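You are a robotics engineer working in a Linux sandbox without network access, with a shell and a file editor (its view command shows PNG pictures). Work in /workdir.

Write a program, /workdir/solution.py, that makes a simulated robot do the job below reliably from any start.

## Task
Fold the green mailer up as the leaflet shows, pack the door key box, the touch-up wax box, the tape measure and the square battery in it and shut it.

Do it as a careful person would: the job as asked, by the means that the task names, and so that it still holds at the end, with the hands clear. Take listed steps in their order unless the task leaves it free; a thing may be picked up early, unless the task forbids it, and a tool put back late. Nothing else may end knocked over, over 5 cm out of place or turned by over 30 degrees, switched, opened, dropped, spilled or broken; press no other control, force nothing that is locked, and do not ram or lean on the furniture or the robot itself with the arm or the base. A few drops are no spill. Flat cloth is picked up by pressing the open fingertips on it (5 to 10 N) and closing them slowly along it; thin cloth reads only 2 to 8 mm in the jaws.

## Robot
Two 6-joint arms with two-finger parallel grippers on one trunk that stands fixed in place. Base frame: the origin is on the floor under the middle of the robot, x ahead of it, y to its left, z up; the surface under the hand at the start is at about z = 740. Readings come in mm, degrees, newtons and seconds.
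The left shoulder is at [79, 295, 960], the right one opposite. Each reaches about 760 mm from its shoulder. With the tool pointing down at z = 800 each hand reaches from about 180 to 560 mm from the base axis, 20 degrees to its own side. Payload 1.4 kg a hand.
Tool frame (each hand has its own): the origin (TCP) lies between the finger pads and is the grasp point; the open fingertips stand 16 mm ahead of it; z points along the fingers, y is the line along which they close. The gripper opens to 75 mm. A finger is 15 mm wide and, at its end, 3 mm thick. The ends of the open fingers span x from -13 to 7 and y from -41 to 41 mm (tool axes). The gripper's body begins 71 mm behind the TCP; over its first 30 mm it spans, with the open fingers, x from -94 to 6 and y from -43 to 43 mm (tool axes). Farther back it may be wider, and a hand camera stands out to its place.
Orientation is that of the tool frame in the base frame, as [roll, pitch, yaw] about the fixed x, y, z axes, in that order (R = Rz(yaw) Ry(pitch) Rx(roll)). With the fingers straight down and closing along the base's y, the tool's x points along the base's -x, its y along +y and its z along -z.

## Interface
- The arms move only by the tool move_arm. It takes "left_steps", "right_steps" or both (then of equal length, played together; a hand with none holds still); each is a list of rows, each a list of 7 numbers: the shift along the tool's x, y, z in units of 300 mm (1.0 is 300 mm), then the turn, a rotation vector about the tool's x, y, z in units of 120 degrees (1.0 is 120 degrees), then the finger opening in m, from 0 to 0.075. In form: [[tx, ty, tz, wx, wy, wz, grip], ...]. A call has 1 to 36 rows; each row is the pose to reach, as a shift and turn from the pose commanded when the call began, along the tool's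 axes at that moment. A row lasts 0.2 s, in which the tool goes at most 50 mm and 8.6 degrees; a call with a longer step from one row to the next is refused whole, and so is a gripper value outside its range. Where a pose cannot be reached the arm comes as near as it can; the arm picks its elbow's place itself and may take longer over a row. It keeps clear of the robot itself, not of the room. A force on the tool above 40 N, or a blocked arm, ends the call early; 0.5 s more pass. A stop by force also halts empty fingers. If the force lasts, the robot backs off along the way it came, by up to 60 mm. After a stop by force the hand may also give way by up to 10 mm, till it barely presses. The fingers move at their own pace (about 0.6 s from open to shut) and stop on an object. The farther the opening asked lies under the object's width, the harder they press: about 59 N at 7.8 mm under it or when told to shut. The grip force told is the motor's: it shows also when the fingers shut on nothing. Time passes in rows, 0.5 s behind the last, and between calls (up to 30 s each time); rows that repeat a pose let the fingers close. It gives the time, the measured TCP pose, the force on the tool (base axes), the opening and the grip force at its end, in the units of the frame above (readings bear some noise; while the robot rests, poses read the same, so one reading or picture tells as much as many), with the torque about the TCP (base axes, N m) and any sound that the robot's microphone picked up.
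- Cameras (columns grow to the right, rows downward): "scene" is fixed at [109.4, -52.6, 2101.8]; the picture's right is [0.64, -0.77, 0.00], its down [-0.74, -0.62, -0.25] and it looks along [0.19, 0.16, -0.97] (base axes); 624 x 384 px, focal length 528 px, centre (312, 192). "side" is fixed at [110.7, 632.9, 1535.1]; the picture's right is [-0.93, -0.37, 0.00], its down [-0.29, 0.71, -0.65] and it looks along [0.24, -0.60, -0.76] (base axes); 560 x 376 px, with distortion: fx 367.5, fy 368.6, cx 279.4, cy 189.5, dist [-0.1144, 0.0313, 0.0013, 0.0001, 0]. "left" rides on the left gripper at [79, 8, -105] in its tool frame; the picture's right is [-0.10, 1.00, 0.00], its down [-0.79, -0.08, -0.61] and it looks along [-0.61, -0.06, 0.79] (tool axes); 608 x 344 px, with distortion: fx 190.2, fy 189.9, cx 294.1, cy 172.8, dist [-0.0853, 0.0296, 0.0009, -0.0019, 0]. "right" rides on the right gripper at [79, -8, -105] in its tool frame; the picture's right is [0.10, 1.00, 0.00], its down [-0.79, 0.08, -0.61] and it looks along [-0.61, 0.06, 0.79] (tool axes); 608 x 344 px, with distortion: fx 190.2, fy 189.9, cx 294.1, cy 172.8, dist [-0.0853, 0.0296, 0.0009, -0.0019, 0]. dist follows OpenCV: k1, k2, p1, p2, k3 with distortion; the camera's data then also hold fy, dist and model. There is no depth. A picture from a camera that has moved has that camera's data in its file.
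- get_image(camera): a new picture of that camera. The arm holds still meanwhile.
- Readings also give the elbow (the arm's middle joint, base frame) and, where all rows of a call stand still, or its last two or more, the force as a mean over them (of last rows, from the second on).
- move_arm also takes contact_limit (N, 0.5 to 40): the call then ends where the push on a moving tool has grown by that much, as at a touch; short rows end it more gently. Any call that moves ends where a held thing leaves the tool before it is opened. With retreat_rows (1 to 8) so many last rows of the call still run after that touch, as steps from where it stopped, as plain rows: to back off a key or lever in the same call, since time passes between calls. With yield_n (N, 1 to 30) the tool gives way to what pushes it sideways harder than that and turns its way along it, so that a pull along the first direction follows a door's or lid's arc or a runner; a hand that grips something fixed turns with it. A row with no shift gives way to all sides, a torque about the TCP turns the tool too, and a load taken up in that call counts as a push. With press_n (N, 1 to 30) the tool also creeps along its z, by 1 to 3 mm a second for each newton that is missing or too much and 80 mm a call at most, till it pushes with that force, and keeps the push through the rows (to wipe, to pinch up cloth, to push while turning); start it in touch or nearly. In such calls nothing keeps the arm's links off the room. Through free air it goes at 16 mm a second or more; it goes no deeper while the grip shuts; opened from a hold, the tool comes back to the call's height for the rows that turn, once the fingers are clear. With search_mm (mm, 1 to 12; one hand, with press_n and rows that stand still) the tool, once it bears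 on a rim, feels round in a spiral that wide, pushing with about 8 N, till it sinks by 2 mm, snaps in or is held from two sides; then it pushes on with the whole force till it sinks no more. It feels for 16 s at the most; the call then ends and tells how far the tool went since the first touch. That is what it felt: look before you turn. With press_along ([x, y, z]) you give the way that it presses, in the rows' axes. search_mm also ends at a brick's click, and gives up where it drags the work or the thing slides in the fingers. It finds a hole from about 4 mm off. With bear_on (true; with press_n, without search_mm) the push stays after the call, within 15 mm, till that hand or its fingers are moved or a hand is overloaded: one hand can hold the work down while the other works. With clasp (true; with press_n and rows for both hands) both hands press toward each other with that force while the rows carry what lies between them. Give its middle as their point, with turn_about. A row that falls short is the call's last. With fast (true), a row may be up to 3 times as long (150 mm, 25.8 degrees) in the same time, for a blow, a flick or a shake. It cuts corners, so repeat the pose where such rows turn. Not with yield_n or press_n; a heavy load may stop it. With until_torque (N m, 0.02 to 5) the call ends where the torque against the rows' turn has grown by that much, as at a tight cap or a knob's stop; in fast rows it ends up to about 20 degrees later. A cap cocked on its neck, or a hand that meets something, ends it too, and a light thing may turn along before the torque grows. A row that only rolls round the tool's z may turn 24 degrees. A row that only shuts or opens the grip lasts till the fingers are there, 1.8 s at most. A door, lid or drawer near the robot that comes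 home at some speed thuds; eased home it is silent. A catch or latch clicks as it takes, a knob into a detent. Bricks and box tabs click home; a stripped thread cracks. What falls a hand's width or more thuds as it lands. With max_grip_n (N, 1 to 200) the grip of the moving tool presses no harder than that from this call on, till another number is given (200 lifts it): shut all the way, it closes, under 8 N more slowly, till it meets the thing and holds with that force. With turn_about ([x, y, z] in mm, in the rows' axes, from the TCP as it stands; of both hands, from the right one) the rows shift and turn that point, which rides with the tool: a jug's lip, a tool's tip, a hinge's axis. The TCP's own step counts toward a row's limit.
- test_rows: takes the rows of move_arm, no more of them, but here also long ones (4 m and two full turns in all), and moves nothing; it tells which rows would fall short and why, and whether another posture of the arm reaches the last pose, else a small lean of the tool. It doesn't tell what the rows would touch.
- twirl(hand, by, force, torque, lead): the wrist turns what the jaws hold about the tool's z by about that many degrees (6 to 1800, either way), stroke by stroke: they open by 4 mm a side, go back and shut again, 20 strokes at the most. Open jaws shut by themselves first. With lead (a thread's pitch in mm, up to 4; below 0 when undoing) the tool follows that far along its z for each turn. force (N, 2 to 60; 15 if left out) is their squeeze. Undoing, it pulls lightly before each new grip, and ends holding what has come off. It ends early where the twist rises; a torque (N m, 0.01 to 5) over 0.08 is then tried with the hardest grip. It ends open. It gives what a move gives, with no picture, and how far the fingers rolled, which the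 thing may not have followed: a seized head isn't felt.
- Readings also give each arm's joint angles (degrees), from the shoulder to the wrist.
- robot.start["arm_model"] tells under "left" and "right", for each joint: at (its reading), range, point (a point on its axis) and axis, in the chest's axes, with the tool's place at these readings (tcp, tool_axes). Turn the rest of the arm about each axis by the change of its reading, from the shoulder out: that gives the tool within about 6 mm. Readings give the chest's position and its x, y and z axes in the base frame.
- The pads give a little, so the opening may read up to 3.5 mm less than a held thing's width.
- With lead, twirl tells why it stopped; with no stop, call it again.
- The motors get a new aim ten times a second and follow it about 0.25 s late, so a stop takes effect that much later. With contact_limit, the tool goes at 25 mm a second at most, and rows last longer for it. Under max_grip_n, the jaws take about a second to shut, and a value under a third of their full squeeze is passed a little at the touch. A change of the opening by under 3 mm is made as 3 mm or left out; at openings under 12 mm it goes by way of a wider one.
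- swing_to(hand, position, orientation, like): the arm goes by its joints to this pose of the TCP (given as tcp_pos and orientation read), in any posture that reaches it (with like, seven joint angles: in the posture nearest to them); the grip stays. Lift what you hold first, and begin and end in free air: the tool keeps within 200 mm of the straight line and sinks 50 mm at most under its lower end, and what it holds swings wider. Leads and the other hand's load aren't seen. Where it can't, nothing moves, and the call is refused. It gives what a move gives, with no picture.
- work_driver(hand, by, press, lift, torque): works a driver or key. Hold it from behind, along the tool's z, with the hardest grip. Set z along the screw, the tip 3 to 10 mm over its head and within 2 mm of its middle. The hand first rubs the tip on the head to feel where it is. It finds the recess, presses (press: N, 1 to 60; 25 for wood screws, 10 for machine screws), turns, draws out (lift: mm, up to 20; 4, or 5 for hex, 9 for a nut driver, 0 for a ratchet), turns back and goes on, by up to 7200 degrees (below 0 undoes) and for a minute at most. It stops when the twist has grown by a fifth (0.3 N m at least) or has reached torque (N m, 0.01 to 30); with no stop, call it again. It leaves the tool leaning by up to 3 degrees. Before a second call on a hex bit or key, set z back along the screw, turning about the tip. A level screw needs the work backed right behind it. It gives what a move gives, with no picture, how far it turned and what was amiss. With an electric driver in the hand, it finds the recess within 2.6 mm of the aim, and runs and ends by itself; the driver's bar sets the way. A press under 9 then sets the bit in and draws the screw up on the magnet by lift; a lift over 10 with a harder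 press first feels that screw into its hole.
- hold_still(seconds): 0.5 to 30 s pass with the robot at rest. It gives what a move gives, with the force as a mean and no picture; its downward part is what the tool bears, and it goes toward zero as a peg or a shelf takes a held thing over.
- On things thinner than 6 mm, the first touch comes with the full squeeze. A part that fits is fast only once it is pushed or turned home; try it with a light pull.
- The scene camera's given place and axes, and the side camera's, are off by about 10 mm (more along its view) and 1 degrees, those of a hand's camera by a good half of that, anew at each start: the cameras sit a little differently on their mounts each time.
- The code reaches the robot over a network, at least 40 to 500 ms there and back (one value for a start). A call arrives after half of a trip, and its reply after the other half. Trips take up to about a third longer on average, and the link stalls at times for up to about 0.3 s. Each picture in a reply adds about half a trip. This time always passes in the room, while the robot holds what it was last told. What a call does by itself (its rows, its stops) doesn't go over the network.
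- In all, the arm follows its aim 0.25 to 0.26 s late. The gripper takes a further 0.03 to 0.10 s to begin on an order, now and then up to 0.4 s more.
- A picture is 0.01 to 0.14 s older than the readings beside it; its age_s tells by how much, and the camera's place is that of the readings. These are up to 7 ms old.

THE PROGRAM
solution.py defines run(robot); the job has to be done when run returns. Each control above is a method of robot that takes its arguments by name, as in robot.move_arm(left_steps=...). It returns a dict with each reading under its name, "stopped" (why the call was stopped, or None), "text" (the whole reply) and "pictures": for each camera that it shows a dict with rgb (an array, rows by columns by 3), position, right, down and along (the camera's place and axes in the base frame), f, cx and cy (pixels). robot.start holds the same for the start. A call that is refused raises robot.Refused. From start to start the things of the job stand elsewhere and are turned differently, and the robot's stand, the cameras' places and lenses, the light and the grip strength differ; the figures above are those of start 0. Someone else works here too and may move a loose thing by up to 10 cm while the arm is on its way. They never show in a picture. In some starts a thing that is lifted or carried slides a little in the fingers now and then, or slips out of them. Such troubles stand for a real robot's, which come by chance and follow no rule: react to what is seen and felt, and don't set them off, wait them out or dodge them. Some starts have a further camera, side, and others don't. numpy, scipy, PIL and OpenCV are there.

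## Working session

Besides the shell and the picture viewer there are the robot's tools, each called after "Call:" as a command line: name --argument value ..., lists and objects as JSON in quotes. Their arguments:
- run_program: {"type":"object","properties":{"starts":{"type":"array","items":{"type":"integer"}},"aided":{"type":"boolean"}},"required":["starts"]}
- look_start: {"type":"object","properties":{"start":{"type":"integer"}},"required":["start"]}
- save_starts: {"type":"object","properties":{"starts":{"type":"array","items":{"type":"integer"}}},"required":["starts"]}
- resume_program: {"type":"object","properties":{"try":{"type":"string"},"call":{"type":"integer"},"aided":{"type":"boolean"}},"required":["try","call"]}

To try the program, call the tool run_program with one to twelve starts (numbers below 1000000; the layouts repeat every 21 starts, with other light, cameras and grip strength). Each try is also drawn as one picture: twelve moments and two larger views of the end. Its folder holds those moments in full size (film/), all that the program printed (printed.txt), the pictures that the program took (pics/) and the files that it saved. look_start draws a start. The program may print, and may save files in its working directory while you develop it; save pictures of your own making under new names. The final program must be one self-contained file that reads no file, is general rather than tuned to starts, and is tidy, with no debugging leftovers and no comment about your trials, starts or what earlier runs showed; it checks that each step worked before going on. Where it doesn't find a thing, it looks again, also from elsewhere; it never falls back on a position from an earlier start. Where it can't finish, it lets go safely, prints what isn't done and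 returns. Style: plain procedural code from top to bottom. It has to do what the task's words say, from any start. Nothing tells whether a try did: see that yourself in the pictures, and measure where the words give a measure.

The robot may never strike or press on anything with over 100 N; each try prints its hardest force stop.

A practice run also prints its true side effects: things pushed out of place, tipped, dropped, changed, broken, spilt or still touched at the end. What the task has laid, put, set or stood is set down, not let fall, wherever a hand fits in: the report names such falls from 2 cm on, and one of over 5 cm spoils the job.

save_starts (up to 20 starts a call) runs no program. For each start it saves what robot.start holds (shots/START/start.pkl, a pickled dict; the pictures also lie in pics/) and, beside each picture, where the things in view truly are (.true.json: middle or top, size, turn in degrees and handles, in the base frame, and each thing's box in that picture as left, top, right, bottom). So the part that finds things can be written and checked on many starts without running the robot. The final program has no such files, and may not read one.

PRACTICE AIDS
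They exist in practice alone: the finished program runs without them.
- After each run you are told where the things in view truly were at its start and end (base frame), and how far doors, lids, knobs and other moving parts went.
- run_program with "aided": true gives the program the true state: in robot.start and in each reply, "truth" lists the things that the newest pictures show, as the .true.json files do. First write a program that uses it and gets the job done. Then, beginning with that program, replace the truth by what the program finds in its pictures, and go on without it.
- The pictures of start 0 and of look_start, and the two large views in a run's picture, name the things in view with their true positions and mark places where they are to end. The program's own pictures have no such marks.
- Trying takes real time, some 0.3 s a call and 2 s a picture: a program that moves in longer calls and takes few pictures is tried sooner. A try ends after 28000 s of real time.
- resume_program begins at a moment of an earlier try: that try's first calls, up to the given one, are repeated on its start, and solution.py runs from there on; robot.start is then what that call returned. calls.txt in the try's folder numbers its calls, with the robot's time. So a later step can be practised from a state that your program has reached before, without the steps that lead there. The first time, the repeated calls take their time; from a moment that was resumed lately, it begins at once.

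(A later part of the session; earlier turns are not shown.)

```bash
cd /workdir; ls; ls src dev tmp; wc -l src/*.py dev/*.py
```

```text
__pycache__
dev
pics
runs
shots
solution.py
src
start0
tmp
dev:
act.py
base.py
cam.py
chk.py
clear.py
dbg.py
e10.py
e11.py
e12.py
e2.py
e3.py
e4.py
e5.py
e6.py
e7.py
e8.py
e9.py
fit0.py
loc.py
mk.py
mk.sh
model.py
mont.py
pre.py
view.py
vis.py

src:
a_core.py
b_model.py
c_see.py
c_things.py
d_fold.py
e_pack.py
f_run.py

tmp:
c1.py
c2.py
c3.py
c4.py
fitclear.py
g1.py
geo.py
k.py
kin.pkl
kin1.py
kin2.py
kp.py
kp2.py
l1.py
l2.py
l3.py
m.png
o1.txt
o2.txt
p1.py
p2.py
p3.py
p4.py
p5.py
p6.py
p7.py
p8.py
r1.py
r2.py
sfm.pkl
sfm.py
spheres.pkl
summ.py
t.py
t1.py
t2.py
t3.py
t4.py
   299 src/a_core.py
    85 src/b_model.py
   303 src/c_see.py
   102 src/c_things.py
   346 src/d_fold.py
   146 src/e_pack.py
   176 src/f_run.py
   368 dev/act.py
   149 dev/base.py
    26 dev/cam.py
    58 dev/chk.py
    20 dev/clear.py
   102 dev/dbg.py
    21 dev/e10.py
    16 dev/e11.py
    25 dev/e12.py
    36 dev/e2.py
    14 dev/e3.py
    29 dev/e4.py
    27 dev/e5.py
    13 dev/e6.py
    37 dev/e7.py
    29 dev/e8.py
    13 dev/e9.py
    42 dev/fit0.py
     8 dev/loc.py
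     9 dev/mk.py
    59 dev/model.py
    13 dev/mont.py
     1 dev/pre.py
    58 dev/view.py
   229 dev/vis.py
  2859 total
```

```bash
cd /workdir; cat src/a_core.py src/b_model.py
```

```text
"""Fold the green mailer up, pack the four things in it and shut it.

Lengths are in mm, angles in degrees, poses are 4 x 4 matrices. The box frame has its origin under the middle of the
mailer's base, u toward the right side wall and v toward the lid. A step that goes wrong raises RuntimeError.
"""
import re

import cv2
import numpy as np
from scipy.spatial.transform import Rotation

HANDS = ('left', 'right')
X, Y, Z = np.eye(3)
TABLE = 740.0
S = {}  # all that the program knows at the moment


def expect(condition, trouble):
    if not condition:
        raise RuntimeError(trouble)


# ---------------------------------------------------------------- geometry

def sin(degrees):
    return np.sin(np.radians(degrees))


def cos(degrees):
    return np.cos(np.radians(degrees))


def wrapped(degrees):
    return (degrees + 180) % 360 - 180


def unit(vector):
    return np.asarray(vector, float) / (np.linalg.norm(vector) + 1e-12)


def rot(axis, degrees=1.0):
    return cv2.Rodrigues(np.radians(degrees * np.asarray(axis, float)))[0]


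def turn_of(T):
    return Rotation.from_matrix(T[:3, :3]).as_rotvec(degrees=True)


def aim(z, x):
    """The orientation with this z axis whose x axis comes nearest to x."""
    z = unit(z)
    x = unit(x - z * np.dot(x, z))
    return np.column_stack([x, np.cross(z, x), z])


def frame(R, p):
    T = np.eye(4)
    T[:3, :3], T[:3, 3] = R, p
    return T


def inv(T):
    return frame(T[:3, :3].T, -T[:3, :3].T @ T[:3, 3])


def apply(T, points):
    return np.asarray(points, float) @ T[:3, :3].T + T[:3, 3]


def shifted(T, by):
    return frame(T[:3, :3], T[:3, 3] + by)


def nudged(T, by):
    return frame(rot(by[3:]) @ T[:3, :3], T[:3, 3] + by[:3])


def blend(A, B, share):
    return frame(A[:3, :3] @ rot(turn_of(inv(A) @ B), share), A[:3, 3] + share * (B[:3, 3] - A[:3, 3]))


def on_table(place):
    """The frame of a place on the table, given as x, y and yaw."""
    return frame(rot(Z, place[2]), [place[0], place[1], TABLE])


def between(table, value):
    return [np.interp(value, table[:, 0], column) for column in table.T]


def solve(residuals, x, centre, sigma, scale, rounds):
    """Robust Gauss-Newton fit with a Gaussian prior. Gives the estimate and its covariance."""
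    prior = 1 / np.asarray(sigma, float) ** 2
    for _ in range(rounds):
        r = residuals(x)
        J = np.array([(residuals(x + 0.01 * e) - r) / 0.01 for e in np.eye(len(x))]).T
        weight = 1 / (scale ** 2 + r ** 2)
        cover = np.linalg.inv(J.T @ (J * weight[:, None]) + np.diag(prior))
        x = x - cover @ (J.T @ (weight * r) + prior * (x - centre))
    return x, cover


# ---------------------------------------------------------------- the arms

LOWEST = np.array([-148, -88, 2, -88, 2, -118])
HIGHEST = np.array([173, 118, 175, 88, 178, 118])
STIFFNESS = np.array([80, 80, 80, 10, 10, 10])  # N m per radian
TIP = np.array([2, 0, 13.5])  # between the fingertips, in the tool frame

# The readings' errors: six joint offsets, the shoulder's place, two sags under gravity, the tool's place and turn.
ERROR_SIGMA = np.array([1.0, 2, 2.5, 3, 2, 1.5, 4, 4, 4, 1.0, 1.5, 0.7, 0.5, 0.7, 0.3, 0.3, 0.3])


def other(hand):
    return HANDS[1 - HANDS.index(hand)]


def side_of(hand):
    return 1 if hand == 'left' else -1


def links(hand, q):
    """The frames of the upper arm, the forearm, the wrist and the tool at these joint angles."""
    s = side_of(hand)
    upper = frame(rot(Z, -s * q[0]), [60, 300 * s, 960]) @ frame(rot(Y, q[1]), 20 * X)
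    fore = upper @ frame(rot(Y, q[2] - 90), 264 * Z)
    wrist = fore @ frame(rot(Y, q[3]), [245, 0, 60])
    flange = wrist @ frame(rot(Z, s * (q[4] - 90)) @ rot(X, -s * q[5]), 74 * X)
    return upper, fore, wrist, flange @ frame(rot(Y, 90), [166.3, 0, -44])


def pose_for(hand, q):
    return links(hand, q)[-1]


def joints_for(hand, T):
    s = side_of(hand)
    wrist = apply(T, [-44, 0, -166.3]) - [60, 300 * s, 960]
    bearing = np.arctan2(wrist[1], wrist[0])
    L = rot(Z, -np.degrees(bearing)) @ T[:3, :3]
    pitch = np.arctan2(-L[2, 2], L[0, 2])
    out, up = np.hypot(*wrist[:2]) - 20 - 74 * np.cos(pitch), wrist[2] + 74 * np.sin(pitch)
    bend = np.arccos(np.clip((out ** 2 + up ** 2 - 264 ** 2 - 252.2 ** 2) / (2 * 264 * 252.2), -1, 1))
    upper = np.arctan2(out, up) - np.arctan2(252.2 * np.sin(bend), 264 + 252.2 * np.cos(bend))
    swing, roll = np.arcsin(np.clip(L[1, 2], -1, 1)), np.arctan2(L[1, 0], L[1, 1])
    return np.degrees([-s * bearing, upper, bend, pitch - upper - bend, s * swing, -s * roll]) + [0, 0, 13.76, 76.24, 90, 0]


def leeway(hand, T):
    """Degrees left at this pose till a joint's end or the stretched elbow."""
    q = joints_for(hand, T)
    return min(np.min(q - LOWEST), np.min(HIGHEST - q), q[2] - 30)


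def gravity_share(q):
    upper, fore = sin(q[1]), sin(q[1] + q[2] - 13.76)
    return np.array([0, upper + 0.57 * fore - 1.3, fore - 0.85, 0, 0, 0])


def joint_error(q, error):
    return error[:6] + gravity_share(q) * np.r_[0, error[9:11], 0, 0, 0]


def true_pose(hand, q, error):
    return shifted(pose_for(hand, q + joint_error(q, error)), error[6:9]) @ nudged(np.eye(4), error[11:])


def joints_to_read(hand, T):
    """What the joints read when the hand truly stands at this pose."""
    error = S['error'][hand]
    q = joints_for(hand, shifted(T @ inv(nudged(np.eye(4), error[11:])), -error[6:9]))
    return q - joint_error(q - error[:6], error)


def reading(hand):
    R = Rotation.from_euler('xyz', S['reply'][hand + '_orientation'], degrees=True).as_matrix()
    return frame(R, S['reply'][hand + '_tcp_pos'])


def where(hand):
    return true_pose(hand, joints_for(hand, reading(hand)), S['error'][hand])


def width(hand):
    return S['reply'][hand + '_gripper_width']


def pressing(hand, T, force):
    """The pose to ask for so that the fingertips, held up at the pose T, push with this force."""
    q = joints_for(hand, T)
    levers = np.array([apply(pose_for(hand, q + e), TIP) - apply(pose_for(hand, q - e), TIP) for e in np.eye(6)]) / 2
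    return pose_for(hand, q + np.degrees(np.degrees(levers @ force) / 1000 / STIFFNESS))


# ---------------------------------------------------------------- moving

def in_rows(last, paths, grips, step, turn):
    """Cut the hands' paths into short rows of pose and opening. A grip is one opening, or one for each pose."""
    rows = {hand: [] for hand in paths}
    for k in range(max(map(len, paths.values()))):
        goal = {hand: path[min(k, len(path) - 1)] for hand, path in paths.items()}
        moves = [inv(last[hand]) @ goal[hand] for hand in paths]
        count = int(max(max(np.linalg.norm(M[:3, 3]) / step, np.linalg.norm(turn_of(M)) / turn) for M in moves) + 1)
        for hand in paths:
            grip = np.ravel(grips.get(hand, S['grip'][hand]))
            opening = float(grip[min(k, len(grip) - 1)])
            rows[hand] += [(blend(last[hand], goal[hand], (i + 1) / count), opening) for i in range(count)]
        last = goal
    return rows


def play(paths, grips, **options):
    """Send these commanded poses to the robot. If card slips from a pinch and ends the call, go on with the rest."""
    rows = in_rows(S['command'], paths, grips, 48.0, 8.4)
    steps, idle = {}, dict(S['command'])
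    for hand in paths:
        moves = [(inv(S['command'][hand]) @ T, opening) for T, opening in rows[hand][:36]]
        steps[hand + '_steps'] = [np.r_[M[:3, 3] / 300, turn_of(M) / 120, opening / 1000].tolist() for M, opening in moves]
        S['command'][hand], S['grip'][hand] = rows[hand][len(moves) - 1]
    reply = S['reply'] = S['robot'].move_arm(**steps, **options)
    S['clicks'] += reply['text'].count('click')
    count, done = len(rows[hand]), 36
    if 'short by' in reply['text']:
        S['astray'] |= set(paths)
    if reply['stopped']:
        S['command'], S['astray'] = {hand: reading(hand) for hand in HANDS}, set(HANDS)
        slip = re.search(r'row (\d+).*left the tool', reply['stopped'])
        if S['carrying'] or not slip:
            S['goal'] = {hand: where(hand) for hand in HANDS}
            raise RuntimeError(reply['stopped'])
        done = min(int(slip.group(1)), count - 1)
        rows = {hand: rows.get(hand, [(idle[hand], S['grip'][hand])] * count) for hand in HANDS}
    if done < count:
        play({h: [T for T, _ in rows[h][done:]] for h in rows}, {h: [opening for _, opening in rows[h][done:]] for h in rows})


def drive(paths, grips=None, step=25.0, turn=5.0, rest=0, **options):
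    """Take the true hands through lists of poses, making up for the joints' errors and friction."""
    commands, openings = {}, {}
    for hand, rows in in_rows(S['goal'], paths, grips or {}, step, turn).items():
        joints = joints_for(hand, reading(hand))
        lead = joints_for(hand, S['command'][hand]) - joints
        commands[hand], openings[hand] = [], []
        for T, opening in rows + rows[-1:] * rest:
            q = joints_to_read(hand, T)
            friction = np.array([0.3, np.clip(1.15 + 0.9 * gravity_share(q)[1], 0.8, 1.4), 0.65, 0.68, 0.7, 0.76])
            moving = np.abs(q - joints) > 0.08
            lead = np.where(moving, friction * np.sign(q - joints), np.clip(lead, -friction, friction))
            joints = np.where(moving, q, joints)
            commands[hand].append(pose_for(hand, np.clip(joints + lead, LOWEST + 1, HIGHEST - 1)))
            openings[hand].append(opening)
        S['goal'][hand] = paths[hand][-1]
    play(commands, openings, **options)


def move(hand, *poses, grip=None, **options):
    drive({hand: list(poses) or [S['goal'][hand]]}, None if grip is None else {hand: grip}, **options)


def by_joints(hand, *poses):
    """A path from the hand's present goal through these poses, straight in the joints."""
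    stops = [joints_for(hand, T) for T in (S['goal'][hand], *poses)]
    return [pose_for(hand, q) for a, b in zip(stops, stops[1:]) for q in np.linspace(a, b, 2 + int(np.abs(b - a).max() / 4.5))[1:]]


def travel(hand, *poses, grip=None):
    move(hand, *by_joints(hand, *poses), grip=grip, step=42, turn=7.5)


def find_command(hand):
    """Learn where the commanded pose is: free joints come to rest evenly on both sides of it."""
    q, rests = joints_for(hand, S['command'][hand]), []
    for sway in (3, -3):
        play({hand: [pose_for(hand, q + sway)] * 2 + [pose_for(hand, q)] * 2}, {})
        rests.append(joints_for(hand, reading(hand)))
    S['command'][hand] = pose_for(hand, np.mean(rests, 0))
    S['goal'][hand] = where(hand)
    S['astray'].discard(hand)


def upright(hand, point, lean):
    """The pose with the tips at this point of the room, the hand leaning toward its own side and its camera toward the robot."""
    R = aim([0, -side_of(hand) * sin(lean), -cos(lean)], -X)
    return frame(R, point - R @ TIP)


def lookout(hand):
    return upright(hand, [390, 225 * side_of(hand), 965], 30)


def stand_back(*hands):
    """Take the hands to their lookouts, where they are out of the way and their cameras see the mailer."""
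    away = [hand for hand in hands if not np.allclose(S['goal'][hand], lookout(hand), atol=0.5)]
    if away:
        drive({hand: by_joints(hand, lookout(hand)) for hand in away}, dict.fromkeys(away, 75), 42, 7.5, rest=1)
    for hand in sorted(S['astray'] & set(hands)):
        find_command(hand)


# ---------------------------------------------------------------- the shapes of the mailer and of the robot

CARD = 2.9
MIDDLE = np.array([0, 55, 0])  # of the flat blank


def mirrored(points):
    return [(-u, v) for u, v in points[::-1]]


def panels():
    """Each panel of the flat blank: its parent, a point and the axis of its crease, and its corners."""
    front = [(0.1, -100.5), (5.5, -102), (9.5, -106), (11, -111.5), (85, -111.5), (85, -54)]
    tuck = [(71.5, 216.5), (71.5, 250), (70, 257), (66, 263), (60, 267), (53, 268)]
    ear = [(85, 57), (130, 57), (133, 60.5), (133, 95), (109, 108), (85, 110.5)]
    wing = [(77, 113), (85, 115), (94, 119.5), (106, 130), (117, 144), (125, 159), (125, 192), (77, 209)]
    table = {}
    for name, parent, v, half in (('base', None, 0, [(88.3, -54), (88.3, 54)]), ('front', 'base', -54, front),
                                  ('back', 'base', 54, [(85, 54), (85, 111.7)]),
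                                  ('lid', 'back', 111.7, [(77, 111.7), (77, 216.5)]), ('tuck', 'lid', 216.5, tuck)):
        table[name] = parent, v * Y, np.sign(v) * X, half + mirrored(half)
    for name, parent, u, corners in (
            ('front ear', 'front', 85, [(u, -v) for u, v in ear[::-1]]), ('back ear', 'back', 85, ear), ('wing', 'lid', 77, wing),
            ('outer', 'base', 88.3, [(88.3, -54.3), (146.3, -54.3), (146.3, 54.3), (88.3, 54.3)]),
            ('top', 'outer', 146.3, [(146.3, -51), (153.2, -51), (153.2, 51), (146.3, 51)]),
            ('inner', 'top', 153.2, [(153.2, -50.5), (207.5, -47.5), (207.5, 47.5), (153.2, 50.5)])):
        for s, side in ((1, 'right '), (-1, 'left ')):
            table[side + name] = parent if parent in table else side + parent, s * u * X, -s * Y, corners if s > 0 else mirrored(corners)
    return table


PANELS = panels()
FOLDS = list(PANELS)[1:]


def panel_frames(folds):
    """Where each panel's flat coordinates come to lie in the box frame at these fold angles."""
    frames = {'base': np.eye(4)}
    for name in FOLDS:
        parent, crease, axis, _ = PANELS[name]
        R, pivot = rot(axis, folds.get(name, 0.0)), crease + CARD / 2 * Z
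        frames[name] = frames[parent] @ frame(R, pivot - R @ pivot)
    return frames


def rims(spacing=4.5):
    """Points all round each panel: the panel's number, the point and the outward normal."""
    samples = []
    for number, (*_, corners) in enumerate(PANELS.values()):
        corners = np.pad(np.array(corners, float), ((0, 0), (0, 1)))
        for a, b in zip(corners, np.roll(corners, -1, 0)):
            count = max(1, round(np.linalg.norm(b - a) / spacing))
            samples += [(number, a + (i + 0.5) / count * (b - a), unit(np.cross(b - a, Z))) for i in range(count)]
    return map(np.array, zip(*samples))


RIM_PANEL, RIM_POINT, RIM_NORMAL = rims()


def folded(box, folds, points, numbers=RIM_PANEL):
    """Where these points of the numbered panels are in the room."""
    frames = (box @ np.array(list(panel_frames(folds).values())))[numbers]
    return np.einsum('nij,nj->ni', frames[:, :3, :3], points) + frames[:, :3, 3]


# The outline of a finger as its camera sees it, from the inner face of the jaw.
FINGER = np.array([(-47.1, 1.9, -35.2), (-16.1, -0.2, -0.7), (-3.3, -0.4, 12.8), (5.1, -0.4, 13.4), (8.4, 1.4, 14.5),
                   (7.9, 6.9, -13.9), (8.3, 21.7, -50.3), (11.3, 21.2, -61.0)])

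# Balls that fill the upper arm, the forearm, the wrist and the hand: link, centre and radius.
BALLS = np.array([(0, 0, 0, z, 48) for z in range(0, 281, 40)] + [(1, x, 0, 60, 36) for x in range(0, 246, 35)]
                 + [(2, 37, 0, 29, 20), (2, 75, 0, 0, 30), (2, 75, 0, 40, 30), (2, 77, 0, 83, 34), (3, -44, 0, -160, 30), (3, -44, 0, -120, 28)]
                 + [(3, x, y, -84, 18) for x in (-9, -45, -80) for y in (-28, 0, 28)]
                 + [(3, 10, 0, -120, 11), (3, 32, 0, -120, 11), (3, 54, 0, -118, 11), (3, 82, 0, -116, 19)], float)
FINGER_BALLS = np.array([(1, 2, 7, 7), (-6, 3, -12, 12), (-12, 7, -35, 18), (-8, 10, -55, 15), (-40, 6, -55, 15), (-72, 6, -62, 15)], float)


def bulk(hand, T, opening):
    """Centres and radii of the balls that fill an arm with its hand at this pose."""
    frames = links(hand, joints_for(hand, T))
    jaw = FINGER_BALLS[:, :3] + opening / 2 * Y
    centres = [apply(frames[int(ball[0])], ball[1:4]) for ball in BALLS]
    return np.vstack([centres, apply(T, jaw), apply(T, jaw * [1, -1, 1])]), np.r_[BALLS[:, 4], FINGER_BALLS[:, 3], FINGER_BALLS[:, 3]]
```

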